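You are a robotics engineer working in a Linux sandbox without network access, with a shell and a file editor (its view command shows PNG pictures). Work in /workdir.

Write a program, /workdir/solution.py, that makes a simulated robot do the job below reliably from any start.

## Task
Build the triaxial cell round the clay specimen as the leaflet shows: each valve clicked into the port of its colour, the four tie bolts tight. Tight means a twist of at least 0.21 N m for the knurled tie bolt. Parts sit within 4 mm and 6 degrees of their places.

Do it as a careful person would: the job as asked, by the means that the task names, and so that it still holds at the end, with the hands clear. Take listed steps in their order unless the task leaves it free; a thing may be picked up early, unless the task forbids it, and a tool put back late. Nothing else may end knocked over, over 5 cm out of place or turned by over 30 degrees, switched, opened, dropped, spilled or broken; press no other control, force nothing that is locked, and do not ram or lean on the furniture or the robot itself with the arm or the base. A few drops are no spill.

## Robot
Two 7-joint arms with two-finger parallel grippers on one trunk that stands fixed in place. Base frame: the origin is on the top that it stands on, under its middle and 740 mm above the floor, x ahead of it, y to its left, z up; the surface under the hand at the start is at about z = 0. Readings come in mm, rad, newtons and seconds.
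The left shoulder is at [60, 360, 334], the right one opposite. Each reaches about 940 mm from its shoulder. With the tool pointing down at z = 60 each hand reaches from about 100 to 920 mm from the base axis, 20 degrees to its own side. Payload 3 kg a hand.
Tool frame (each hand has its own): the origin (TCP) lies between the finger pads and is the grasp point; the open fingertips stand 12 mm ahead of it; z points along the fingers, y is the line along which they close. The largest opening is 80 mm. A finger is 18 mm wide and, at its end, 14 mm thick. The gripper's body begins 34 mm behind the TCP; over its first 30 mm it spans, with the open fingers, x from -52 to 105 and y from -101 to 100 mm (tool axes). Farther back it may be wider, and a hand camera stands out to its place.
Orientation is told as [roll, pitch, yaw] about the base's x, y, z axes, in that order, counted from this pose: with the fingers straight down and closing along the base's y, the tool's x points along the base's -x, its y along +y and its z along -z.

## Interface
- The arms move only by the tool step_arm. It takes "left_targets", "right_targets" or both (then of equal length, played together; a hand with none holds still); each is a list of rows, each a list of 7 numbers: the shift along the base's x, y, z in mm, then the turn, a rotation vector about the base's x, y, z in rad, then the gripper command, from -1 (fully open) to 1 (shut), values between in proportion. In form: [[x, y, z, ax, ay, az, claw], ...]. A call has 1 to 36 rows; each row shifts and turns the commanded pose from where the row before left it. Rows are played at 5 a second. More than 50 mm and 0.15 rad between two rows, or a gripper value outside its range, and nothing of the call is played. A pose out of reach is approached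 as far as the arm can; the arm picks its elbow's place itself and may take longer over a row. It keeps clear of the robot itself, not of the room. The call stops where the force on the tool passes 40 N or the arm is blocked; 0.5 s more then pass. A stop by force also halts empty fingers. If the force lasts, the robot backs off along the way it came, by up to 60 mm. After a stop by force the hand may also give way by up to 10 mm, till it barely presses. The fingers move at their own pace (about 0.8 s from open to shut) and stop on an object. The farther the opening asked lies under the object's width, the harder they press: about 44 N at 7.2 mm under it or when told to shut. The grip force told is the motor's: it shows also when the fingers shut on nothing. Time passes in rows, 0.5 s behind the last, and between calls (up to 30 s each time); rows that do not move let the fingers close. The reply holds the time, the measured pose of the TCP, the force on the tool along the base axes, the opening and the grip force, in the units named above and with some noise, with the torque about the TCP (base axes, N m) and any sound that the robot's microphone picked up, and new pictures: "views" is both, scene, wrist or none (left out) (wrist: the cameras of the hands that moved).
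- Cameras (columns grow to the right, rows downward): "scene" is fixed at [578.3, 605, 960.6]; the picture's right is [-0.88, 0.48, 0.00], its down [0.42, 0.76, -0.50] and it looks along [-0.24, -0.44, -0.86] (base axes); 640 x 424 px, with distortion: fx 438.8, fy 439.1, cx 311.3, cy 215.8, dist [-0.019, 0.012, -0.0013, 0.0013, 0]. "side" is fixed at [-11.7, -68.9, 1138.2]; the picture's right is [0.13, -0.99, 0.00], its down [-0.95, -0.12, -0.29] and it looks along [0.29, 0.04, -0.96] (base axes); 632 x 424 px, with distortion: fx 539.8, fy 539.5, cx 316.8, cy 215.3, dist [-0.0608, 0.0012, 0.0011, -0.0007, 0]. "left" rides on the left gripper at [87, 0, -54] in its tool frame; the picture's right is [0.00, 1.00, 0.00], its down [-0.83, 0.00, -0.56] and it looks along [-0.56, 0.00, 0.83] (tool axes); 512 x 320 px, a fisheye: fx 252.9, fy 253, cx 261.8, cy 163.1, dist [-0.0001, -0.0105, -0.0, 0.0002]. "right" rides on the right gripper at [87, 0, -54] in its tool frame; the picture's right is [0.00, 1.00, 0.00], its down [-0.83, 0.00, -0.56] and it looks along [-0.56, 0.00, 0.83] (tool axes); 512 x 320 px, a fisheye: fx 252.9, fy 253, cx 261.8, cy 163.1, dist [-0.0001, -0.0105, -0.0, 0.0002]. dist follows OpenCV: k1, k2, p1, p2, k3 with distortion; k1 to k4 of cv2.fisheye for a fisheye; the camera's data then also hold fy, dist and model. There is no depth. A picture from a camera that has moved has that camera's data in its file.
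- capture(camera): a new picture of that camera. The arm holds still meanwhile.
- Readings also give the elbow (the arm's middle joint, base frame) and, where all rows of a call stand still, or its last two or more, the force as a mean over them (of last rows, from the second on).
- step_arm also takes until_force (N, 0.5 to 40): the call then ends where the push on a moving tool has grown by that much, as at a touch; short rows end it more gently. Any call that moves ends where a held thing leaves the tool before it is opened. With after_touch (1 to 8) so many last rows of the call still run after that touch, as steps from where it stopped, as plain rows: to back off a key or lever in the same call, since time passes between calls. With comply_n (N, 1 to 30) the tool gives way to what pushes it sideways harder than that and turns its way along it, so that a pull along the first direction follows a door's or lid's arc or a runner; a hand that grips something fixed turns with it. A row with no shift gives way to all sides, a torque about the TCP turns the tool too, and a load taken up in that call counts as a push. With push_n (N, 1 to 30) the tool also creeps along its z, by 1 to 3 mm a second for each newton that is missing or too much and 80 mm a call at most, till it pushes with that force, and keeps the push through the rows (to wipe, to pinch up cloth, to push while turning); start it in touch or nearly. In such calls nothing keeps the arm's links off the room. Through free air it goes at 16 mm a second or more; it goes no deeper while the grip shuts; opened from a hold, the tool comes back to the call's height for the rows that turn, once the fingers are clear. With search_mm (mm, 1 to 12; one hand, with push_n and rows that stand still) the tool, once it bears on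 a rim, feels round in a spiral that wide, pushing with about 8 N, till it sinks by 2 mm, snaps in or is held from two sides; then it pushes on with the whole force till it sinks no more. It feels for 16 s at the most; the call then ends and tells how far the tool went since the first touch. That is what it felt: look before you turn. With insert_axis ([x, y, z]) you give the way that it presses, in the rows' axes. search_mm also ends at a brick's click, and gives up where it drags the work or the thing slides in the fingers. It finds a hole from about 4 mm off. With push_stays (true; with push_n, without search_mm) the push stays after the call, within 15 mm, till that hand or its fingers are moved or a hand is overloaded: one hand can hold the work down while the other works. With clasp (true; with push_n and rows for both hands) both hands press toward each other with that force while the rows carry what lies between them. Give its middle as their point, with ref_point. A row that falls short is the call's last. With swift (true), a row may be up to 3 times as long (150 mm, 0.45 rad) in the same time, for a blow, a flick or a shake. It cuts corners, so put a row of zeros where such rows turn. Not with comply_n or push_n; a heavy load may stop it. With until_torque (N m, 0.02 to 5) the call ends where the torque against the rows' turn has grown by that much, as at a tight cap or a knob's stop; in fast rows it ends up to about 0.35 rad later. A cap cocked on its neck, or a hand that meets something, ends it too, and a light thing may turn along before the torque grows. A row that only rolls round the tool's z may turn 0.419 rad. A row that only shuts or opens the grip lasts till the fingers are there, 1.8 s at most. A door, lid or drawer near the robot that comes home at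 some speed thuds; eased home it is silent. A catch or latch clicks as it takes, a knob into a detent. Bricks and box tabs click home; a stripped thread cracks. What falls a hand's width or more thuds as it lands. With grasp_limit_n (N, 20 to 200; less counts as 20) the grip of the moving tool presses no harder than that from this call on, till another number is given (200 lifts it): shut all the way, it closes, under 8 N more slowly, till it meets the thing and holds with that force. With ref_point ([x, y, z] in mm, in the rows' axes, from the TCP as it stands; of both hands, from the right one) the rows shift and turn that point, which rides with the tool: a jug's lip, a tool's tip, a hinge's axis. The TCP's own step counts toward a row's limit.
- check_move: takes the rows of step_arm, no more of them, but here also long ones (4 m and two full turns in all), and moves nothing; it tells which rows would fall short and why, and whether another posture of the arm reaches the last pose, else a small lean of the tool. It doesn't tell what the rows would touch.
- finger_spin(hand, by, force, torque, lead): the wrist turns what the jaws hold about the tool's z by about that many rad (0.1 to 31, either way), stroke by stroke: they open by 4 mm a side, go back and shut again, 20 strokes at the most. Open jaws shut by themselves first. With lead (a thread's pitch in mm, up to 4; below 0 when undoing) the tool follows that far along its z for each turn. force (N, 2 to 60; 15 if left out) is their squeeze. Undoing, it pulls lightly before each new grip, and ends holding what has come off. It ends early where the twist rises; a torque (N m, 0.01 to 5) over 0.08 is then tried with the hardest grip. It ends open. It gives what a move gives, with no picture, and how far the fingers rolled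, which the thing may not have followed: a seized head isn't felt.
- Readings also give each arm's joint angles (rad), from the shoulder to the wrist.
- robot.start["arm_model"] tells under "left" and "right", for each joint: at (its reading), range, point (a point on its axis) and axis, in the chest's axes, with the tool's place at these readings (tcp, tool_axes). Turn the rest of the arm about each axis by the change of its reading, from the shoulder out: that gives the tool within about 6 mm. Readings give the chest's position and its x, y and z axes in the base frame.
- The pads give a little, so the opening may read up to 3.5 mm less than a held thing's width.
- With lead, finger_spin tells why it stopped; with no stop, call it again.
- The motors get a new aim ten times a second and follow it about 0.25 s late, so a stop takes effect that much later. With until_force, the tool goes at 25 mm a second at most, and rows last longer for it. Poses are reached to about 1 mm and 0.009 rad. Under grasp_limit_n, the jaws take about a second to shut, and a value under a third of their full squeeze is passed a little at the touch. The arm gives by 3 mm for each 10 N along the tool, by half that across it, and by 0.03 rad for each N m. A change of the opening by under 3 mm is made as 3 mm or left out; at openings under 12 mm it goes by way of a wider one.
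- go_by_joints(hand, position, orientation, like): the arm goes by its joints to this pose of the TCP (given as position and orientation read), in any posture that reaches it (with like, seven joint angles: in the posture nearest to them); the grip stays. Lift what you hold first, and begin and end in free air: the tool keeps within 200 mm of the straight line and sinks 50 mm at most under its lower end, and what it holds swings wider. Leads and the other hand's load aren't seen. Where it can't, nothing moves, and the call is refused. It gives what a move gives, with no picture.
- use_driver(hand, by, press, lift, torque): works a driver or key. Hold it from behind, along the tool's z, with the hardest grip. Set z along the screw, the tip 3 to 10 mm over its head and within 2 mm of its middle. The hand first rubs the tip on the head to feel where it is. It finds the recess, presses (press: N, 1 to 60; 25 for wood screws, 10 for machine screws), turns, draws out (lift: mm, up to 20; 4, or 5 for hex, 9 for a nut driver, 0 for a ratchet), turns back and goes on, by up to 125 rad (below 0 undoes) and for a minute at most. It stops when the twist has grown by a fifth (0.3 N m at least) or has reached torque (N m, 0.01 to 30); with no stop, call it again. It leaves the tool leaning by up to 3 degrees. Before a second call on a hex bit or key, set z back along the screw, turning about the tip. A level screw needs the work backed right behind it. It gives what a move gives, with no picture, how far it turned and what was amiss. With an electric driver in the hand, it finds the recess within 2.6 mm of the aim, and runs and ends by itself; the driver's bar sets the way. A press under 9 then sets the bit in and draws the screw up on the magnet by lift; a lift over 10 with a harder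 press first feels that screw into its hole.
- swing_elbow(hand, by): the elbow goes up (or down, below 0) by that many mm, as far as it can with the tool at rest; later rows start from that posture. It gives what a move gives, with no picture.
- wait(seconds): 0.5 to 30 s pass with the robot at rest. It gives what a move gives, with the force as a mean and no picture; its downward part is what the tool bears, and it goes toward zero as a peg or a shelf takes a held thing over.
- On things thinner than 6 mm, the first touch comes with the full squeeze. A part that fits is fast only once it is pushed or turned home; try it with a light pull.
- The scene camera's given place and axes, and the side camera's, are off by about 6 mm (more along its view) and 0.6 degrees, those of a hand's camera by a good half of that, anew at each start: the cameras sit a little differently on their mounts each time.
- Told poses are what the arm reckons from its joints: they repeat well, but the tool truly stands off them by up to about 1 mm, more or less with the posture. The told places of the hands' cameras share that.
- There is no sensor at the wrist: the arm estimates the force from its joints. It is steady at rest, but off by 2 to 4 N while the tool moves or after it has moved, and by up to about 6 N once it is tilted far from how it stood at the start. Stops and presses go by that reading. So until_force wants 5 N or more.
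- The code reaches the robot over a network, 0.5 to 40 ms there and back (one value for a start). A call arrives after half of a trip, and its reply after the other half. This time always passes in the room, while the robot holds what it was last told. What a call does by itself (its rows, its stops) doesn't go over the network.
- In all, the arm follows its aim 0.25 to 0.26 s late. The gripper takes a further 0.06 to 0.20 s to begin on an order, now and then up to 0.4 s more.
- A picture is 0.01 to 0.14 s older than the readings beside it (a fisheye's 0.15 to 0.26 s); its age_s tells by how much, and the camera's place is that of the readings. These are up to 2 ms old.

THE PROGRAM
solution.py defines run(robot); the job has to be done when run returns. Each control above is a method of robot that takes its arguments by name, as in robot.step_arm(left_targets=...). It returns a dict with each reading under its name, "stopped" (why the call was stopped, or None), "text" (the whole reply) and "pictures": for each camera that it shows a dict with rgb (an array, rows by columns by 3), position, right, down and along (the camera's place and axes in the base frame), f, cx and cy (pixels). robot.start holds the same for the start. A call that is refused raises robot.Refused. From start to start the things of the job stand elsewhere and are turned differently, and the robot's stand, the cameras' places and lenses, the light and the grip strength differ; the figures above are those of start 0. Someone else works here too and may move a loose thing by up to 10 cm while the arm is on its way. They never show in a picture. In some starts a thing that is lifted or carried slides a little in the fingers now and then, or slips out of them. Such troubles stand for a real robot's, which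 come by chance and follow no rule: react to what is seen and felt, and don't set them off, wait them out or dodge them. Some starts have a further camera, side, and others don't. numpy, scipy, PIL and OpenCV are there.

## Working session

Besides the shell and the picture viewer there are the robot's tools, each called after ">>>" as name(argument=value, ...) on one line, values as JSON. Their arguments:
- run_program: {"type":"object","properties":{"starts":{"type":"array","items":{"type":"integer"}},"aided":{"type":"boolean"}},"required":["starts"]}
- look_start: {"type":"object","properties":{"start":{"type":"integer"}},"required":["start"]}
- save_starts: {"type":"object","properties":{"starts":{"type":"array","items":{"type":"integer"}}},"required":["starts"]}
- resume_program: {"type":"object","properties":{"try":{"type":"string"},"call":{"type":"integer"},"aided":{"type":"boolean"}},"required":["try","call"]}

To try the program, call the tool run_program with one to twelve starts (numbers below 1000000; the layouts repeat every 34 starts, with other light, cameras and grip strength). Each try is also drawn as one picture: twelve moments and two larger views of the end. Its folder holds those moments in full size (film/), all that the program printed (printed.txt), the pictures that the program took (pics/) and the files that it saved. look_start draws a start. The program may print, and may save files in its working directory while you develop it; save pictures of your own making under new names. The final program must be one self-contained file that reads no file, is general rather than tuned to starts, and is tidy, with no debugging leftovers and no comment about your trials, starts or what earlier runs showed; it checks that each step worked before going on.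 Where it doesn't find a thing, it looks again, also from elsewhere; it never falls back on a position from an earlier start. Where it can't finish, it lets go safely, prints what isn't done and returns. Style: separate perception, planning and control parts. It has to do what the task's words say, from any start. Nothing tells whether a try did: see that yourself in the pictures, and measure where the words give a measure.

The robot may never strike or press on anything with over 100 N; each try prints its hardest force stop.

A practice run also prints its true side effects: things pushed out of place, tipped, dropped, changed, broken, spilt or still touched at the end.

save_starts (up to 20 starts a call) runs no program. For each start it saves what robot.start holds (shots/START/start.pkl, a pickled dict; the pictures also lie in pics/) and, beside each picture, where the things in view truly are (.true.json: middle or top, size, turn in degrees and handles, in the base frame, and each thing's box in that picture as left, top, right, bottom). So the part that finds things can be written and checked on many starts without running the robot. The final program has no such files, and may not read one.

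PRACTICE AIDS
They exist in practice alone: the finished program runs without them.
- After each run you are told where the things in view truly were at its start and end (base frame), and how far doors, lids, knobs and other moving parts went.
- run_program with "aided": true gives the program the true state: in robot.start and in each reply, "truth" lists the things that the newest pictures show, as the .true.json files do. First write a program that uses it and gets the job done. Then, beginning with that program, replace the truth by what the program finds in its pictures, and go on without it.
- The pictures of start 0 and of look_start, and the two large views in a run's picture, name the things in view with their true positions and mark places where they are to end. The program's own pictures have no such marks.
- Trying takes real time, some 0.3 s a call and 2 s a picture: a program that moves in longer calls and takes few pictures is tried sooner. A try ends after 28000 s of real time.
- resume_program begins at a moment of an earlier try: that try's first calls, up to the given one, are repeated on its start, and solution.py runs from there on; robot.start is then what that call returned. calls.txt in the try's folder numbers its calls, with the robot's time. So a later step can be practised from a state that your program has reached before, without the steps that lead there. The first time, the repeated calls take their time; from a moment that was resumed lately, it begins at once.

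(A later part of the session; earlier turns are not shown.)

```bash
cd /workdir && cat src/d2_looks.py src/d3_find.py src/d4_stock.py
```

```text
# ============================================================================
# Perception: what the parts look like
# ============================================================================

def outline(x, y, z):
    corners = [vec(x[i], y[j], z) for i, j in ((0, 0), (1, 0), (1, 1), (0, 1))]
    return list(zip(corners, corners[1:] + corners[:1]))


def box_edges(solid):
    (x, y, z) = np.array([solid.pose.p - solid.half, solid.pose.p + solid.half]).T
    return outline(x, y, z[0]) + outline(x, y, z[1])


def grid(x, y, z):
    return np.array(list(itertools.product(*map(np.atleast_1d, (x, y, z)))), float)


def trace(rims, lines, spacing):
    """Points along level circles (radius, centre) and straight lines, with their directions."""
    points, tangents = [np.zeros((0, 3))], [np.zeros((0, 3))]
    for radius, centre in rims:
        spokes = circle(1, 0, int(np.clip(2 * np.pi * radius / spacing, 10, 120)))
        points.append(radius * spokes + (centre if np.ndim(centre) else centre * EZ))
        tangents.append(np.cross(EZ, spokes))
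    for a, b in lines:
        a, b = vec(a), vec(b)
        count = int(np.clip(norm(b - a) / spacing, 3, 50))
        points.append(np.linspace(a, b, count + 2)[1:-1])
        tangents.append(np.tile(unit(b - a), (count, 1)))
    return np.vstack(points), np.vstack(tangents)


# A way for a part to lie, turned by up to swing either way, and the clues that give it away.
# A clue is (paint, points) that have that paint, ("not " + paint, points), or
# ("edge", points, directions).  The search goes through them in their order.
Rest = namedtuple("Rest", "pose swing clues")


class Look:
    """A part's edges, for measuring its pose, and its rests, the usual one first, for searching."""

    def __init__(self, rests, rims=(), walls=(), lines=(), least=0.55):
        self.rests, self.rims, self.walls, self.lines, self.least = rests, list(rims), walls, list(lines), least

    def edges(self, eye, spacing):
        """Edge points and directions as seen from a point in the part's frame."""
        lines = list(self.lines)
        for radius, bottom, top in self.walls:
            if norm(eye[:2]) > 1.5 * radius:
                for side in (1, -1):
                    foot = radius * heading(bearing(eye) + side * np.arccos(radius / norm(eye[:2])))
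                    lines.append((foot + bottom * EZ, foot + top * EZ))
        return trace(self.rims, lines, spacing)


def edge_clue(rims=(), lines=(), spacing=8):
    return ("edge", *trace(rims, lines, spacing))


def upright(clues, height=0.0, swing=0.0):
    return Rest(Pose(height * EZ), swing, clues)


def on_its_side(kind, clues=(), slope=0.0):
    sections = TURNED[kind]
    radius, bottom, top = sections[-1]
    sides = [(vec(0, s * r, a), vec(0, s * r, b)) for r, a, b in sections for s in (1, -1)]
    edges = edge_clue(lines=sides + [(vec(0, -radius, top), vec(0, radius, top))], spacing=max(top / 12, 4))
    R = turn(EY * (np.pi / 2 - slope))
    return Rest(Pose(radius * EZ - bottom * R[2, 2] * EZ - top / 2 * R[0, 2] * EX, R), np.pi, [*clues, edges])


def on_its_head(kind, clues=()):
    radius, bottom, top = TURNED[kind][-1]
    return Rest(Pose(top * EZ, turn(EY * np.pi)), 0.0, [*clues, edge_clue([(radius, bottom)], spacing=4)])


def painted(paint, radius, bottom, top):
    """Clues to a section of a round part that lies on its side."""
    along = np.linspace(bottom, top, 5)[[2, 1, 3]]
    return [(paint, grid(0, (0, -0.6 * radius, 0.6 * radius), along)),
            ("not " + paint, np.vstack([grid(0, (-radius - 7, radius + 7), along[1:]), grid(0, (-6, 6), top + 7)]))]


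def valve_look(colour):
    head, beside = painted(colour, *TURNED["valve"][-1])
    body = ("yellow", grid(0, (-4, 4), (16, 22, 28)))
    lying = on_its_side("valve", [head, body, (beside[0], np.vstack([beside[1], grid(0, 0, (2, 6))]))], np.radians(5))
    upended = on_its_head("valve", [(colour, circle(8.5, 36, 8)), ("yellow", circle(6, 13, 6)), (beside[0], circle(22, 40, 8))])
    return Look([lying, upended], [(8, 47), (9.8, 45), (9.8, 32), (8, 11.8), (2.5, 0)], [(4, 3, 12), (8, 12, 32), (9.8, 32, 45)])


def block_look(kind, holes, patches):
    edges = box_edges(SHAPES[kind][0])
    return Look([upright([("wood", patches), edge_clue(lines=edges[4:], spacing=15)], swing=np.pi / 2)], holes, lines=edges)


def leaflet_look():
    sides = [LEAFLET_FACE([a, b]) for a, b in outline((0, 297), (-210, 210), 0)]
    margin = LEAFLET_FACE(np.vstack([grid(8, (0, -100, 100), 0), grid((12, 90), (-203, 203), 0)]))
    beside = np.vstack([grid(-14, (0, -100, 100, -200, 200), 0), LEAFLET_FACE(grid((12, 60), (-230, 230), 0))])
    clues = [("paper", margin), ("not paper", beside), edge_clue(lines=sides[3:], spacing=25),
             edge_clue(lines=sides[::2], spacing=20)]
    return Look([upright(clues, swing=0.6)], lines=sides, least=0.45)


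def base_look():
    deck = box_edges(SHAPES["base"][0])
    discs = [(13.7, p + 0.6 * EZ) for p in PORTS]
    holes = [(4.1, p + DECK * EZ) for p in BOLT_HOLES]
    clues = [(colour, p + circle(10, 0, 6)) for colour, p in zip(COLOURS, PORTS)]
    clues += [edge_clue(discs + holes), edge_clue(lines=deck[4:], spacing=15)]
    return Look([upright(clues, swing=np.pi)], discs + holes + [(4.2, p + 0.5 * EZ) for p in PORTS], lines=deck)


def plate_look():
    face = box_edges(SHAPES["plate"][0])
    holes = [(4.7, p + PLATE_FACE * EZ) for p in BOLT_HOLES]
    clues = [("blue", circle(38, PLATE_FACE, 8)), ("not blue", circle(8, 40, 4)),
             edge_clue(lines=face[4:], spacing=12), edge_clue(holes + [(16, 46)])]
    return Look([upright(clues, swing=np.pi)], holes + [(16, 46), (8, 46), (16, PLATE_FACE)], [(16, PLATE_FACE, 46)], face)


def make_looks():
    ring = [("red", circle(43, 3, 16)), ("not red", circle(31, 3, 8)), edge_clue([(46.5, 3), (39.5, 3)])]
    stone = [("cream", circle(12, 6, 6)), ("not cream", circle(28, 6, 8)), edge_clue([(19, 6.4)], spacing=5)]
    specimen = [("brown", circle(12, 70, 6)), ("brown", circle(12, 8, 6)), edge_clue([(19, 76)], spacing=5)]
    cap = [edge_clue([(19, 21)], spacing=6), edge_clue([(8, 21)], spacing=4), ("grey", circle(13, 21, 6))]
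    chamber = [edge_clue([(46, z)], spacing=12) for z in (112.5, 27.5, 139)]
    bolt = [("yellow", circle(8, 185, 6)), edge_clue([(14, 191)], spacing=4)]
    anvil = [("dark", circle(7, 16, 6)), ("not dark", circle(28, 11, 8))]
    return {
        "base": base_look(),
        "plate": plate_look(),
        "leaflet": leaflet_look(),
        "tray": block_look("tray", [], grid((0, -10, 115, -115), (40, -40), 8)),
        "valve stand": block_look("valve stand", [(4.8, p) for p in grid((-57, -19, 19, 57), 0, 22)],
                                  grid((0, -78, 78), (13, -13), 22)),
        "bolt rack": block_look("bolt rack", [], grid((0, -115, 115, 60, -60), (20, -20), 50)),
        **{f"valve {colour}": valve_look(colour) for colour in COLOURS},
        "ring": Look([upright(ring, 17), upright(ring)], [(46.5, 5), (39.5, 5), (46.5, 0)]),
        "stone": Look([upright(stone, 17), upright(stone)], [(19, 6.4), (19, 0)]),
        "specimen": Look([upright(specimen), on_its_side("specimen", painted("brown", 19, 0, 76))],
                         [(19, 76), (19, 0)], [(19, 0, 76)]),
        "cap": Look([upright(cap), on_its_head("cap", cap[2:]), on_its_side("cap")],
                    [(19, 21), (8, 21), (19, 0)], [(19, 0, 21)]),
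        "chamber": Look([upright(chamber)], [(46, z) for z in (0, 24, 31, 109, 116, 140)], [(46, 0, 140)], least=0.4),
        "bolt": Look([upright(bolt, 6), on_its_side("bolt", painted("yellow", 13, 171, 191), 0.06)],
                     [(14, 191), (14, 175)], [(14, 175, 191), (4, 0, 167)]),
        "piston": Look([upright([edge_clue([(5.5, 114.5)], spacing=2)], 6), on_its_side("piston")],
                       [(4.5, 115), (6, 113.5)], [(6, 3, 113)]),
        "anvil": Look([upright(anvil + [edge_clue([(12.5, 20)], spacing=4)]), on_its_head("anvil", anvil),
                       on_its_side("anvil", painted("dark", 13, 0, 22))],
                      [(13, 0), (13, 19.5), (10.5, 22)], [(13, 0, 19.5)]),
    }


LOOKS = make_looks()


def look_of(name):
    return LOOKS.get(name) or LOOKS.get(kind_of(name))


# ============================================================================
# Perception: searching and measuring
# ============================================================================

def clue_values(views, clue, p, R):
    """How well a clue holds, from 0 to 1, for a part at positions p and rotations R."""
    name, points = clue[:2]
    places = points @ np.swapaxes(R, -1, -2) + p[:, None]
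    middles = places.mean(1)
    worth = np.array([v.sees(middles) / norm(middles - v.camera.p) ** 7 for v in views])
    worth = worth / (worth.max(0) + 1e-40) if len(views) > 1 else np.ones((1, len(p)))
    total, weight = np.zeros(places.shape[:2]), np.full(places.shape[:2], 1e-3)
    for view, share in zip(views, worth):
        use = np.flatnonzero(share > 0.12)
        pixels = view.pixels(places[use])
        if name == "edge":
            dx, dy = np.moveaxis(unit(view.pixels(places[use] + clue[2] @ np.swapaxes(R[use], -1, -2)) - pixels), -1, 0)
            value = dot(view.sample(view.layer("grain"), pixels), np.stack([dy * dy - dx * dx, -2 * dx * dy], -1))
        else:
            value = view.sample(view.layer(name.split()[-1]), pixels)
            value = 1 - value if name.startswith("not") else value
        seen = view.sees(places[use], pixels) * share[use, None]
        total[use] += value * seen
        weight[use] += seen
    counted = weight > 0.01
    return (total / weight).sum(1) / np.maximum(counted.sum(1), 0.6 * len(points))


def best_of(scores, count):
    return np.argsort(-scores, kind="stable")[:count]


def search(views, rest, centre, reach, count=3):
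    """The likeliest poses of a part that rests so within reach (x, y) of centre, with their scores."""
    step = np.clip(1.7 * min(v.mm_per_pixel(centre) for v in views), 1.0, 3.0)
    p = grid(*(np.arange(c - r, c + r, step) for c, r in zip(centre, np.broadcast_to(reach, 2))), 0)
    R = np.broadcast_to(rest.pose.R, (len(p), 3, 3))
    if rest.swing:
        paint, points = rest.clues[0][:2]
        anchor = rest.pose(points[0] if paint != "edge" else points[len(points) // 4])
        paint = "edgy" if paint == "edge" else paint
        spots = p[clue_values(views, (paint, anchor[None] * EZ), p, np.broadcast_to(np.eye(3), R.shape)) > 0.4]
        spots = spots[::len(spots) // 12000 + 1]
        size = max(norm(rest.pose(clue[1]) - anchor).max() for clue in rest.clues)
        yaws = turn(np.outer(np.arange(-rest.swing, rest.swing, np.clip(1.5 * step / size, 0.04, 0.15)), EZ))
        p = (spots[:, None] + yaws @ (rest.pose.p - anchor * vec(1, 1, 0))).reshape(-1, 3)
        R = np.tile(yaws @ rest.pose.R, (len(spots), 1, 1))
    else:
        p = p + rest.pose.p
    score = np.zeros(len(p))
    for clue, keep in zip(rest.clues, [15000, 5000] + [2000] * len(rest.clues)):
        for first in range(0, len(p), 20000):
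            part = slice(first, first + 20000)
            score[part] += clue_values(views, clue, p[part], R[part]) / len(rest.clues)
        best = best_of(score, keep)
        p, R, score = p[best], R[best], score[best]
    found = []
    while len(p) and len(found) < count:
        found.append((score[0], Pose(p[0], R[0])))
        apart = norm(p - p[0]) > 12
        p, R, score = p[apart], R[apart], score[apart]
    return found


Matches = namedtuple("Matches", "view points normals pixels strength")
Measure = namedtuple("Measure", "pose quality seen")


def match_edges(view, name, pose, reach):
    """The picture's edges that lie within reach pixels of the part's visible edges."""
    eye = pose.inverse()(view.camera.p)
    points, tangents = look_of(name).edges(eye, 3 * view.mm_per_pixel(pose.p))
    places = pose(points)
    pixels = view.pixels(places)
    along = view.pixels(pose(points + tangents)) - pixels
    normals = unit(along)[:, ::-1] * [1, -1]
    shown = view.sees(places, pixels + 2 * normals) & view.sees(places, pixels - 2 * normals)
    for solid in opaque(name):
        shown &= solid.first_hit(eye, points - eye, -0.5) > 1
    points, pixels, normals, along = points[shown], pixels[shown], normals[shown], unit(along[shown])
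    offsets = np.arange(-reach - 1, reach + 1.1, 0.5)
    lines = pixels[:, None] + offsets[:, None] * normals[:, None]
    profile = sum(view.sample(view.layer("contrast"), lines + k * along[:, None]) for k in (-1, 0, 1)) / 3
    slope = norm(profile[:, 2:] - profile[:, :-2])
    before, at, after = slope[:, :-2], slope[:, 1:-1], slope[:, 2:]
    peaks = ((at >= before) & (at > after)) * np.sqrt(at) * np.exp(-(offsets[2:-2] / reach) ** 2)
    row, best = np.arange(len(points)), peaks.argmax(1)
    before, at, after = before[row, best], at[row, best], after[row, best]
    shift = offsets[2:-2][best] + np.clip(0.25 * (after - before) / (2 * at - before - after + 1e-9), -0.25, 0.25)
    strength = ramp(at, 0.008, 0.04) * (peaks[row, best] > 0)
    return Matches(view, points, normals, pixels + shift[:, None] * normals, strength)


def misfit(matches, pose, camera=None):
    return dot(matches.view.pixels(pose(matches.points), camera) - matches.pixels, matches.normals)


def solve(residuals, strength, start, spread, scale):
    """Robust least squares for unknowns that are thought to lie within spread of nought."""
    x, free = start.copy(), np.flatnonzero(spread)
    for _ in range(4):
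        r = residuals(x)
        J = np.stack([(residuals(x + 1e-4 * np.eye(len(x))[k]) - r) / 1e-4 for k in free], -1)
        weight = strength / (1 + (r / scale) ** 2) ** 2
        prior = 1 / spread[free] ** 2
        x[free] -= np.linalg.solve(J.T @ (J * weight[:, None]) + np.diag(prior), J.T @ (weight * r) + prior * x[free])
    return x


ON_TABLE = vec(20, 20, 0, 0, 0, 0.3)


def measure(views, name, guess, spread=ON_TABLE, frame=None, reach=4.0):
    """Fits a part's edges to the pictures.

    spread tells how far it may have shifted along and turned about the axes of frame.
    The quality is the share of its visible edges that the pictures bear out.
    """
    frame = frame or Pose(guess.p)
    held = frame.inverse() * guess

    def posed(x):
        return frame * Pose(x[:3], turn(x[3:])) * held

    x = np.zeros(6)
    for window in [w for w in (9.0, 6.0, 4.0, 3.0, 2.0, 1.5) if w <= reach]:
        found = [match_edges(v, name, posed(x), window) for v in views]
        strength = np.concatenate([m.strength for m in found])
        if len(strength) < 8:
            return Measure(guess, 0.0, len(strength))
        x = solve(lambda x: np.concatenate([misfit(m, posed(x)) for m in found]), strength, x, spread, window / 2)
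    off = np.concatenate([misfit(m, posed(x)) for m in found])
    return Measure(posed(x), np.mean(strength * ramp(np.abs(off), 1.4, 0.7)), len(off))


def measure_held(view, name, held):
    """A part's pose in the hand that took the picture, where it may have slid or swung."""
    spread = vec(3, 0.3, 4, 0.003, 0.1, 0.1 if name == "plate" else 0.003)
    tool = view.tool
    best = measure([view], name, tool * held, spread, tool)
    if best.quality < 0.6:
        for x, z, swing in itertools.product((0, -4, 4), (0, 4, 8, 12, -4), (0, -0.15, 0.15)):
            fit = measure([view], name, tool * Pose([x, 0, z], turn(EY * swing)) * held, spread, tool, 6)
            if fit.quality > best.quality + 0.03:
                best = fit
    return best._replace(pose=tool.inverse() * best.pose)


def calibrate(views, base):
    """Corrects a hand camera's mount by pictures of the base from several sides."""
    eye = views[0].eye
    spread = vec(4, 4, 4, 0.006, 0.006, 0.006, 20, 20, 0.3)
    x = vec(Pose().twist_to(eye.correction), 0, 0, 0)

    def posed(x):
        return Pose().nudged(x[:6]), base.nudged(vec(x[6:8], 0, 0, 0, x[8]))

    def residuals(x):
        correction, pose = posed(x)
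        return np.concatenate([misfit(m, pose, m.view.told * correction) for m in found])

    own = []
    for view in views:
        rough = search([view], LOOKS["base"].rests[0], base(PORTS[0]), 15, count=1)
        own.append(measure([view], "base", rough[0][1] if rough else base, vec(9, 9, 5, 0.01, 0.01, 0.05)))
    found = [match_edges(v, "base", m.pose, 1.5) for v, m in zip(views, own) if m.quality > 0.5]
    if len(found) < 3:
        return None
    strength = np.concatenate([m.strength for m in found])
    for scale in (30, 5, 1.5, 0.7):
        x = solve(residuals, strength, x, spread, scale)
    (eye.correction, pose), eye.calibrated = posed(x), True
    return Measure(pose, np.mean(strength * ramp(np.abs(residuals(x)), 1.4, 0.7)), len(strength))


# Larger things come first, so that what they cover is not taken for a smaller one.
STOCK = ["leaflet", "base", "plate", "tray", "bolt rack", "valve stand", "ring", "stone 1", "stone 2", "specimen",
         *BOLTS, *VALVES, "chamber", "anvil", "cap"]
FLAT_THINGS = ["base", "plate", "tray", "valve stand", "bolt rack"]
TABLE_MIDDLE, TABLE_REACH = vec(330, 0, 0), (390, 700)


def find(views, name, things, centre, reach, anyhow=False):
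    """Searches the pictures for a part within reach of centre; returns its pose or None.

    With anyhow, the part may have fallen over, and may lie on top of a flat thing.
    """
    look = look_of(name)
    twins = [pose.p for other, pose in things.items() if other != name and look_of(other) is look]
    trials = [(rest, centre, reach) for rest in (look.rests if anyhow else look.rests[:1])]
    for flat in FLAT_THINGS if anyhow else ():
        if flat in things and flat != name and norm((things[flat].p - centre)[:2]) < np.max(reach) + 120:
            top = SHAPES[flat][0].at(things[flat])
            extent = np.abs(top.pose.R) @ top.half
            trials += [(rest._replace(pose=rest.pose.shifted((top.pose.p + extent) * EZ)), top.pose.p, extent[:2])
                       for rest in look.rests]
    best, most = None, look.least
    for rest, middle, extent in trials:
        for score, pose in search(views, rest, middle, extent, count=4):
            if score + 1 > 2 * most and all(norm(pose.p - p) > 15 for p in twins):
                fit = measure(views, name, pose)
                if score + fit.quality > 2 * most:
                    best, most = fit.pose, (score + fit.quality) / 2
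    return best


def settled(name, pose):
    """The rest on the table that a part comes to when it is let go at that pose."""
    rests = [rest.pose for rest in look_of(name).rests[::-1]]
    rest = min(rests, key=lambda rest: abs(rest.axis[2] - pose.axis[2]))
    middle = SHAPES[kind_of(name)][0].pose.p
    yaw = bearing(pose.axis) if abs(rest.axis[2]) < 0.8 else pose.yaw - rest.yaw
    turned = Pose.flat([0, 0, 0], yaw) * rest
    return turned.shifted((pose(middle) - turned(middle)) * [1, 1, 0])


def take_stock(views):
    """The poses of all things that the pictures of the table show."""
    things = {}
    for name in STOCK:
        pose = find(views, name, things, TABLE_MIDDLE, TABLE_REACH)
        if pose:
            things[name] = pose
            views = [view.behind(solids_of({name: pose})) for view in views]
    bolts = [things[name].p for name in BOLTS if name in things]
    if "bolt rack" in things and bolts:
        holes = things["bolt rack"](RACK_HOLES)
        things["piston"] = LOOKS["piston"].rests[0].pose.shifted(holes[cdist(holes, bolts).min(1).argmax()])
    return things
```

```bash
cd /workdir && cat src/e_kin.py src/f_plan.py
```

```text
# ============================================================================
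# Planning: the arms, the room and ways through it
# ============================================================================

def beads(a, b, radius, spacing=0.7):
    """Spheres (x, y, z, r) along a line."""
    a, b = np.array(a, float), np.array(b, float)
    count = int(np.ceil(norm(b - a) / (radius * spacing))) + 1
    return np.c_[np.linspace(a, b, count), np.full(count, radius)]


def hand_spheres(side):
    """The gripper's body, its camera and the wrist's last link, in the tool frame."""
    parts = [beads([0, -82, z], [0, 82, z], 23, 0.9) for z in (-58, -84)]
    parts += [beads([x, -94, -42], [x, 94, -42], 9, 1.4) for x in (-12, 12)]
    parts += [beads([0, y, -43], [0, y, -95], 10, 1.5) for y in (-93, 93)]
    parts += [beads([-41, -8, z], [-41, 8, z], 14, 1.2) for z in (-55, -72)]
    parts += [beads([92, -4, -60], [92, 4, -60], 18), beads([82, 0, -70], [35, 0, -98], 15, 1.2),
              beads([0, 0, -122], [0, 0, -160], 47), beads([0, -70, -126], [0, 74, -126], 25, 1.0),
              beads([0, -98, -85], [0, -98, -118], 14, 1.2)]
    return np.vstack(parts) * [1, -side, 1, 1]


def finger_spheres(opening):
    half = []
    for x in (-5, 5):
        half += [beads([x, 4.5, 7.5], [x, 4.5, -6], 4.7, 1.0), beads([x, 9.5, 7.5], [x, 10.5, -6], 4.7, 1.0)]
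    half.append(beads([0, 11, -12], [0, 17, -30], 11.5))
    half = np.vstack(half) + [0, opening / 2, 0, 0]
    return np.vstack([half, half * [1, -1, 1, 1]])


class Chain:
    """One arm's kinematics and shape.  Methods take joint angles as arrays (..., 7)."""

    LEVER = 300.0

    def __init__(self, start, hand):
        model = start["arm_model"][hand]
        chest = Pose(start["chest position"], np.array(start["chest axes"], float).T)
        self.side = 1 if hand == "left" else -1
        self.zero = np.array(model["at"])
        self.low, self.high = np.array(model["range"]).T
        self.points = chest(model["point"])
        self.axes = unit(np.array(model["axis"]) @ chest.R.T)
        self.tool = chest * Pose(model["tcp"], Rotation.from_matrix(np.array(model["tool_axes"]).T).as_matrix())
        self.shoulder = self.points[0]
        self.skew = np.array([np.cross(np.eye(3), a) for a in self.axes])
        self.link_of, self.links = self._link_spheres()
        self.hand = hand_spheres(self.side)

    def _link_spheres(self):
        shoulder, _, upper, elbow, wrist, _, last = self.points
        axes, inward = self.axes, -self.side * self.axes[5]
        fore = unit(axes[4] * dot(axes[4], wrist - elbow))
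        root = wrist - fore * dot(wrist - elbow, fore)
        groups = [(0, beads(shoulder - 72 * axes[1], shoulder + 72 * axes[1], 60, 1.2)),
                  (2, beads(shoulder + 0.35 * (upper - shoulder), shoulder + 0.85 * (upper - shoulder), 63)),
                  (3, beads(elbow - 58 * axes[3], elbow + 58 * axes[3], 58, 1.0)),
                  (3, beads(root + 60 * fore, root + 170 * fore, 61)),
                  (4, beads(wrist - 175 * fore + 50 * inward, wrist - 50 * fore + 85 * inward, 44)),
                  (4, beads(wrist, wrist + 76 * inward, 56)),
                  (5, beads(last - 45 * self.tool.axis, last + 20 * self.tool.axis, 52)),
                  (5, beads(wrist, last, 50)[1:-1])]
        return np.concatenate([[k] * len(g) for k, g in groups]), np.vstack([g for _, g in groups])

    def motions(self, q):
        """How each link has turned and shifted from the model's posture."""
        delta = np.asarray(q, float) - self.zero
        R, t = np.eye(3), np.zeros(3)
        Rs, ts = [], []
        for k in range(7):
            angle = delta[..., k, None, None]
            own = np.eye(3) + np.sin(angle) * self.skew[k] + (1 - np.cos(angle)) * (self.skew[k] @ self.skew[k])
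            after = R @ own
            t = t + (R - after) @ self.points[k]
            R = after
            Rs.append(R)
            ts.append(t)
        return np.stack(Rs, -3), np.stack(ts, -2)

    def forward(self, q):
        R, t = self.motions(q)
        return R[..., 6, :, :] @ self.tool.p + t[..., 6, :], R[..., 6, :, :] @ self.tool.R

    def pose(self, q):
        return Pose(*self.forward(q))

    def spheres(self, q, carried):
        """Centres (..., n, 3) of the links' spheres, then of those carried in the tool frame."""
        R, t = self.motions(q)
        links = np.einsum("...kij,kj->...ki", R[..., self.link_of, :, :], self.links[:, :3]) + t[..., self.link_of, :]
        held = self.tool(carried[:, :3]) @ np.swapaxes(R[..., 6, :, :], -1, -2) + t[..., 6, None, :]
        return np.concatenate([links, held], -2)

    def slack(self, q):
        """How far the joint that is nearest to its end is from it."""
        return np.minimum(q - self.low, self.high - q).min(-1)

    def jacobian(self, q):
        """The tool's position and rotation, and (..., 7, 6) how each joint moves them."""
        Rs, ts = self.motions(q)
        p = Rs[..., 6, :, :] @ self.tool.p + ts[..., 6, :]
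        axes = np.einsum("...kij,kj->...ki", Rs, self.axes)
        pivots = np.einsum("...kij,kj->...ki", Rs, self.points) + ts
        J = np.concatenate([np.cross(axes, p[..., None, :] - pivots) / self.LEVER, axes], -1)
        return p, Rs[..., 6, :, :] @ self.tool.R, J

    def track(self, q, p, R, rounds=3):
        """The posture that the arm comes to when its tool makes a short move to (p, R)."""
        for _ in range(rounds):
            here, axes, J = self.jacobian(q)
            error = np.concatenate([(p - here) / self.LEVER, np.cross(axes, R, axis=-2).sum(-1) / 2], -1)
            normal = np.swapaxes(J, -1, -2) @ J + 1e-4 * np.eye(6)
            q = q + (J @ np.linalg.solve(normal, error[..., None]))[..., 0]
        return q

    def to_ask_for(self, q):
        """go_by_joints lets the elbow drift towards the joints' middles: ask for a little less."""
        swing = np.linalg.svd(self.jacobian(q)[2])[0][:, 6]
        asked = q - 0.06 * swing * (swing @ ((self.low + self.high) / 2 - q))
        return np.clip(asked, self.low + 0.01, self.high - 0.01)

    def postures(self, p, R, count=72):
        """All postures, sampled by the last joint, for tool poses (n, 3), (n, 3, 3).

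        Returns the index of the pose that each belongs to, and the joint angles.
        """
        shoulder, _, upper, elbow, wrist, _, last = self.points
        axes = self.axes
        upper_len, fore_len = norm(elbow - shoulder), norm(wrist - elbow)
        roll = np.linspace(self.low[6], self.high[6], count + 2)[1:-1]
        back = turn(np.outer(self.zero[6] - roll, axes[6]))
        whole = (R @ self.tool.R.T)[:, None]
        link6 = whole @ back
        w = (p + whole[:, 0] @ (last - self.tool.p))[:, None] + link6 @ (wrist - last)
        a6, a7 = link6 @ axes[5], link6 @ axes[6]
        reach = norm(w - shoulder)
        line = unit(w - shoulder)
        at_wrist = (reach ** 2 + fore_len ** 2 - upper_len ** 2) / (2 * reach * fore_len)
        at_shoulder = (reach ** 2 + upper_len ** 2 - fore_len ** 2) / (2 * reach * upper_len)
        fore_sign, upper_sign = np.sign(dot(axes[4], wrist - elbow)), np.sign(dot(axes[2], elbow - shoulder))
        with np.errstate(invalid="ignore", divide="ignore"):
            cone5 = np.arccos(at_wrist) + angle_between(axes[4] * fore_sign, wrist - elbow)
            cone3 = np.arccos(at_shoulder) + angle_between(axes[2] * upper_sign, elbow - shoulder)
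            e1 = unit(a6 - line * dot(a6, line)[..., None])
            swing = np.arccos(dot(a6, line) / (np.tan(cone5) * dot(a6, e1)))
        bend = np.sign(dot(axes[3], np.cross(elbow - shoulder, wrist - shoulder)))

        def twist(before, about, after):
            return np.arctan2(dot(np.cross(before, after), about), dot(before, after) - dot(before, about) * dot(after, about))

        found = []
        for way, flip in itertools.product((1, -1), (1, -1)):
            out = e1 * np.cos(swing)[..., None] + way * np.cross(line, e1) * np.sin(swing)[..., None]
            a5 = fore_sign * (line * np.cos(cone5)[..., None] - out * np.sin(cone5)[..., None])
            a3 = upper_sign * (line * np.cos(cone3)[..., None] + out * np.sin(cone3)[..., None])
            a2 = flip * unit(np.cross(axes[0], a3))
            now = [EX, axes[0], a2, a3, bend * np.cross(out, line), a5, a6, a7]
            then = [EX, *axes]
            q = [self.zero[k] + twist(*now[k:k + 3]) - twist(*then[k:k + 3]) for k in range(6)]
            found.append(np.stack([*q, np.broadcast_to(roll, reach.shape)], -1))
        middle = (self.low + self.high) / 2
        q = middle + wrap(np.concatenate(found, 1) - middle)
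        valid = np.nan_to_num(self.slack(q), nan=-1) > 0
        return np.nonzero(valid)[0], q[valid]


def load_spheres(name, held):
    """Spheres round a part that the tool holds at the pose held."""
    kind = kind_of(name)
    if kind == "plate":
        parts = [beads([x, -46, 10], [x, 46, 10], 14, 1.3) for x in (-46, -15, 15, 46)]
    elif kind == "ring":
        parts = [np.c_[circle(43, 2.5, 16), np.full(16, 4.5)]]
    elif kind == "chamber":
        parts = [beads([0, 0, 46], [0, 0, 94], 48), np.c_[circle(38, 9, 16), np.full(16, 10)]]
    else:
        parts = []
        for radius, bottom, top in TURNED[kind]:
            if top - bottom >= 2 * radius:
                parts.append(beads([0, 0, bottom + radius], [0, 0, top - radius], radius * 1.2, 1.5))
            else:
                half = (top - bottom) / 2
                parts.append(np.c_[circle(radius - half, bottom + half, 8), np.full(8, half + 1)])
    spheres = np.vstack(parts)
    return np.c_[held(spheres[:, :3]), spheres[:, 3]]


def robot_solids(chain):
    """The foot and column that an arm stands on."""
    foot = Pose([*chain.shoulder[:2], 0])
    shapes = [Solid.cylinder(72, 0, 80), Solid.cylinder(60, 0, 300), Solid.block((-160, 15), (-95, 95), (0, 18)),
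              Solid.block((-145, 15), (-72, 72), (0, 85)), Solid.block((-115, 10), (-60, 60), (0, 120))]
    return [s.at(foot) for s in shapes]


MAST = [Solid.cylinder(46, 0, 85), Solid.block((-118, 74), (-30, 30), (80, 110)),
        Solid.cylinder(21, 0, 1000).at(Pose([-4, 0, 100], turn(-EY * 0.212)))]


class Room:
    """Tells how near one arm comes to everything else.  Gaps are capped at FAR."""

    FAR = 60.0
    LINKS_APART = 72.0

    def __init__(self, chain, other, other_spheres, solids, shunned):
        self.chain, self.shunned = chain, shunned
        self.own = robot_solids(chain)
        self.solids = solids + MAST + robot_solids(other)
        self.other = np.vstack([other_spheres, beads(other.shoulder * [1, 1, 0.2], other.shoulder, 56, 1.2)])

    def gaps(self, centres, radii, solids):
        """Each sphere's distance from the solids."""
        gaps = np.full(centres.shape[:-1], self.FAR)
        radii = np.broadcast_to(radii, gaps.shape)
        for solid in solids:
            extent = np.abs(solid.pose.R) @ (solid.half + solid.rounding * vec(1, 1, 0)) + self.FAR
            near = centres[..., 2] - radii < solid.pose.p[2] + extent[2]
            for k in (0, 1):
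                near &= np.abs(centres[..., k] - solid.pose.p[k]) - radii < extent[k]
            if near.any():
                gaps[near] = np.minimum(gaps[near], solid.distance(centres[near]) - radii[near])
        return gaps

    def from_other_arm(self, centres, radii):
        """The robot keeps the links of its arms well apart, but lets the hands meet."""
        gaps = np.full(centres.shape[:-1], self.FAR)
        radii = np.broadcast_to(radii, gaps.shape)
        where, size = self.other[:, :3], self.other[:, 3]
        for links in (False, True):
            grown = size + self.LINKS_APART * (size > 40) * links
            low, high = (where - grown[:, None]).min(0) - self.FAR, (where + grown[:, None]).max(0) + self.FAR
            near = ((centres + radii[..., None] > low) & (centres - radii[..., None] < high)).all(-1)
            near &= (radii > 40) == links
            if near.any():
                gaps[near] = (cdist(centres[near], where) - grown).min(1) - radii[near]
        return gaps

    def tool_gaps(self, p, R, carried):
        """Gaps (..., n) of the carried spheres at tool poses, whatever the posture."""
        centres = carried[:, :3] @ np.swapaxes(R, -1, -2) + p[..., None, :]
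        return self.gaps(centres, carried[:, 3], self.solids + self.own)

    def arm_gaps(self, q, carried):
        """Gaps (..., n) of the links' spheres, then of the carried ones."""
        chain = self.chain
        centres = chain.spheres(q, carried)
        radii = vec(chain.links[:, 3], carried[:, 3])
        link = vec(chain.link_of, np.full(len(carried), 6))
        gaps = np.minimum(self.gaps(centres, radii, self.solids), self.from_other_arm(centres, radii))
        gaps[..., link == 0] = np.maximum(gaps[..., link == 0], self.FAR)
        outer, far = link >= 3, (link >= 4) & (radii > 12)
        gaps[..., outer] = np.minimum(gaps[..., outer], self.gaps(centres[..., outer, :], radii[outer], self.own))
        for k in np.flatnonzero(link <= 2):
            apart = norm(centres[..., far, :] - centres[..., k, None, :]) - radii[far] - radii[k]
            gaps[..., far] = np.minimum(gaps[..., far], apart + 10)
        lifted = np.flatnonzero(radii > 8)
        gaps[..., lifted] = np.minimum(gaps[..., lifted], centres[..., lifted, 2] - radii[lifted])
        return gaps, centres[..., 2] - radii


def ease(gaps, radii):
    """One figure for a set of gaps, in which fingers need less room than links.

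    15 is comfortable and 3 is the least that will do.
    """
    return (gaps * np.interp(radii, [5, 12, 25, 45], [3.5, 1.5, 1.3, 0.6])).min(-1)


def crowding(clearance):
    return np.where(clearance < 3, np.inf, np.maximum(18 - clearance, 0) ** 2 / 25)


def between(way, count):
    """Positions and rotations at count steps along each leg of a way of poses."""
    p, R = [way[0].p], [way[0].R]
    share = np.arange(1, count + 1)[:, None] / count
    for a, b in zip(way, way[1:]):
        twist = a.twist_to(b)
        p.extend(a.p + share * twist[:3])
        R.extend(turn(share * twist[3:]) @ a.R)
    return np.array(p), np.array(R)


# A way is a list of tool poses joined by straight moves.  It is entered at its last pose.
Option = namedtuple("Option", "cost way note")
Plan = namedtuple("Plan", "cost hand option entry inner")


def follow(room, q, p, R, carried):
    """Costs of running through the poses (n, steps) from postures q, and the last postures."""
    chain = room.chain
    radii = vec(chain.links[:, 3], carried[:, 3])
    cost, worst = np.zeros(len(q)), np.full(len(q), np.inf)
    q = q.copy()
    for k in range(p.shape[1]):
        live = np.flatnonzero(np.isfinite(cost))
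        moved = chain.track(q[live], p[live, k], R[live, k])
        slack = chain.slack(moved)
        sound = (slack > 0.04) & (np.abs(moved - q[live]).max(-1) < 0.6) & (moved[:, 3] > 0.62)
        sound &= norm(chain.forward(moved)[0] - p[live, k]) < 1.5
        q[live] = moved
        worst[live] = np.minimum(worst[live], ease(room.arm_gaps(moved, carried)[0], radii))
        strain = 25 * np.maximum(0.3 - slack, 0) ** 2 + 6 * np.maximum(1.0 - moved[:, 3], 0) ** 2
        cost[live] = np.where(sound & (worst[live] >= 3), np.maximum(cost[live], strain), np.inf)
    return cost + crowding(worst), q


def best_ways(room, hand, options, carried, now, steps=4, enough=3):
    """The cheapest options with postures for them, best first."""
    chain = room.chain
    if not options:
        return []
    p, R = map(np.array, zip(*(between(o.way, steps) for o in options)))
    own_cost = np.array([o.cost for o in options])
    bound = own_cost + crowding(ease(room.tool_gaps(p, R, carried), carried[:, 3]).min(-1))
    order = [k for k in np.argsort(bound, kind="stable") if np.isfinite(bound[k])]
    plans = []
    for first in range(0, len(order), 12):
        batch = np.array(order[first:first + 12])
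        if len(plans) >= enough and plans[0].cost < bound[batch[0]] + 1.5:
            break
        which, inner = chain.postures(p[batch, 0], R[batch, 0])
        keep = chain.slack(inner) > 0.04
        which, inner = batch[which[keep]], inner[keep]
        if not len(inner):
            continue
        cost, entry = follow(room, inner, p[which], R[which], carried)
        middle = (chain.low + chain.high) / 2
        cost += own_cost[which] + 0.25 * np.abs(entry - now).max(-1) + 0.1 * norm(entry - now)
        cost += 0.15 * ((inner - middle)[:, [0, 2, 4]] ** 2).sum(-1)
        for posture in room.shunned:
            cost += 8 * (np.minimum(norm(entry - posture), norm(inner - posture)) < 0.7)
        for k in np.unique(which):
            best = min(np.flatnonzero(which == k), key=cost.__getitem__)
            if np.isfinite(cost[best]):
                plans.append(Plan(cost[best], hand, options[k], entry[best], inner[best]))
        plans.sort(key=lambda plan: plan.cost)
    return plans


def route(room, start, goal, carried, upright, rng):
    """Postures that lead from start to goal by straight joint moves, or None.

    The tool keeps well above the table where it can, and near upright if asked.
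    """
    chain = room.chain
    ends = np.array([start, goal])
    end_gaps, end_heights = (np.min(v, -1) for v in room.arm_gaps(ends, carried))
    end_lean = angle_between(chain.forward(ends)[1][..., 2], -EZ).max()

    def free(q, margin, floor, lean):
        gaps, heights = room.arm_gaps(q, carried)
        away = np.abs(q[:, None] - ends).max(-1)
        fits = gaps.min(-1) >= np.minimum(margin, (end_gaps - 2 + 50 * away).min(-1))
        fits &= heights.min(-1) >= np.minimum(floor, (end_heights - 8 + 120 * away).min(-1))
        return fits & (angle_between(chain.forward(q)[1][..., 2], -EZ) < end_lean + lean)

    def line(a, b):
        return np.linspace(a, b, int(np.abs(b - a).max() / 0.04) + 3)

    spots = chain.forward(ends)[0]
    for count, margin, floor, lean in ((60, 35, 160, 0.35), (200, 25, 120, 0.7), (400, 15, 60, 1.5)):
        lean = lean if upright else lean + 0.6
        if free(line(start, goal), margin, floor, lean).all():
            return [goal]
        mix = rng.uniform(-0.2, 1.2, (count, 1)).clip(0, 1)
        nodes = start + mix * (goal - start) + rng.normal(0, 1, (count, 7)) * rng.uniform(0.05, 0.5, (count, 1))
        raised = spots[0] + mix * (spots[1] - spots[0]) + rng.normal(0, 70, (count, 3)) * [1, 1, 0]
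        raised[:, 2] += rng.uniform(0, 250, count)
        for share in (0.25, 0.5, 1.0):
            p, R = chain.forward(nodes[::2])
            level = turn(share * np.cross(R[..., 2], -EZ)) @ R
            nodes[::2] = chain.track(nodes[::2], p + share * (raised[::2] - p), level, 2)
        nodes = nodes[chain.slack(nodes) > 0.08]
        nodes = np.vstack([ends, nodes[free(nodes, margin + 5, floor, lean)]])
        length = cdist(nodes, nodes) + 0.3
        checked = set()
        for _ in range(3 * count):
            total, before = dijkstra(length, directed=False, indices=1, return_predecessors=True)
            if not np.isfinite(total[0]):
                break
            path = [0]
            while path[-1] != 1:
                path.append(before[path[-1]])
            for edge in zip(path, path[1:]):
                if edge not in checked and not free(line(*nodes[list(edge)]), margin, floor, lean).all():
                    length[edge] = length[edge[::-1]] = 0
                    break
                checked.add(edge)
            else:
                return list(nodes[path[1:]])
    return None


def legs(chain, start, goal):
    """A straight joint move, cut into pieces in which the tool goes nearly straight."""
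    p = chain.forward(np.linspace(start, goal, 9))[0]
    bulge = norm(p - np.linspace(p[0], p[-1], 9)).max()
    if bulge < 90 and p[:, 2].min() > min(p[0, 2], p[-1, 2]) - 25 and np.abs(goal - start)[:6].max() < 1.6:
        return [goal]
    middle = (start + goal) / 2
    return legs(chain, start, middle) + legs(chain, middle, goal)
```

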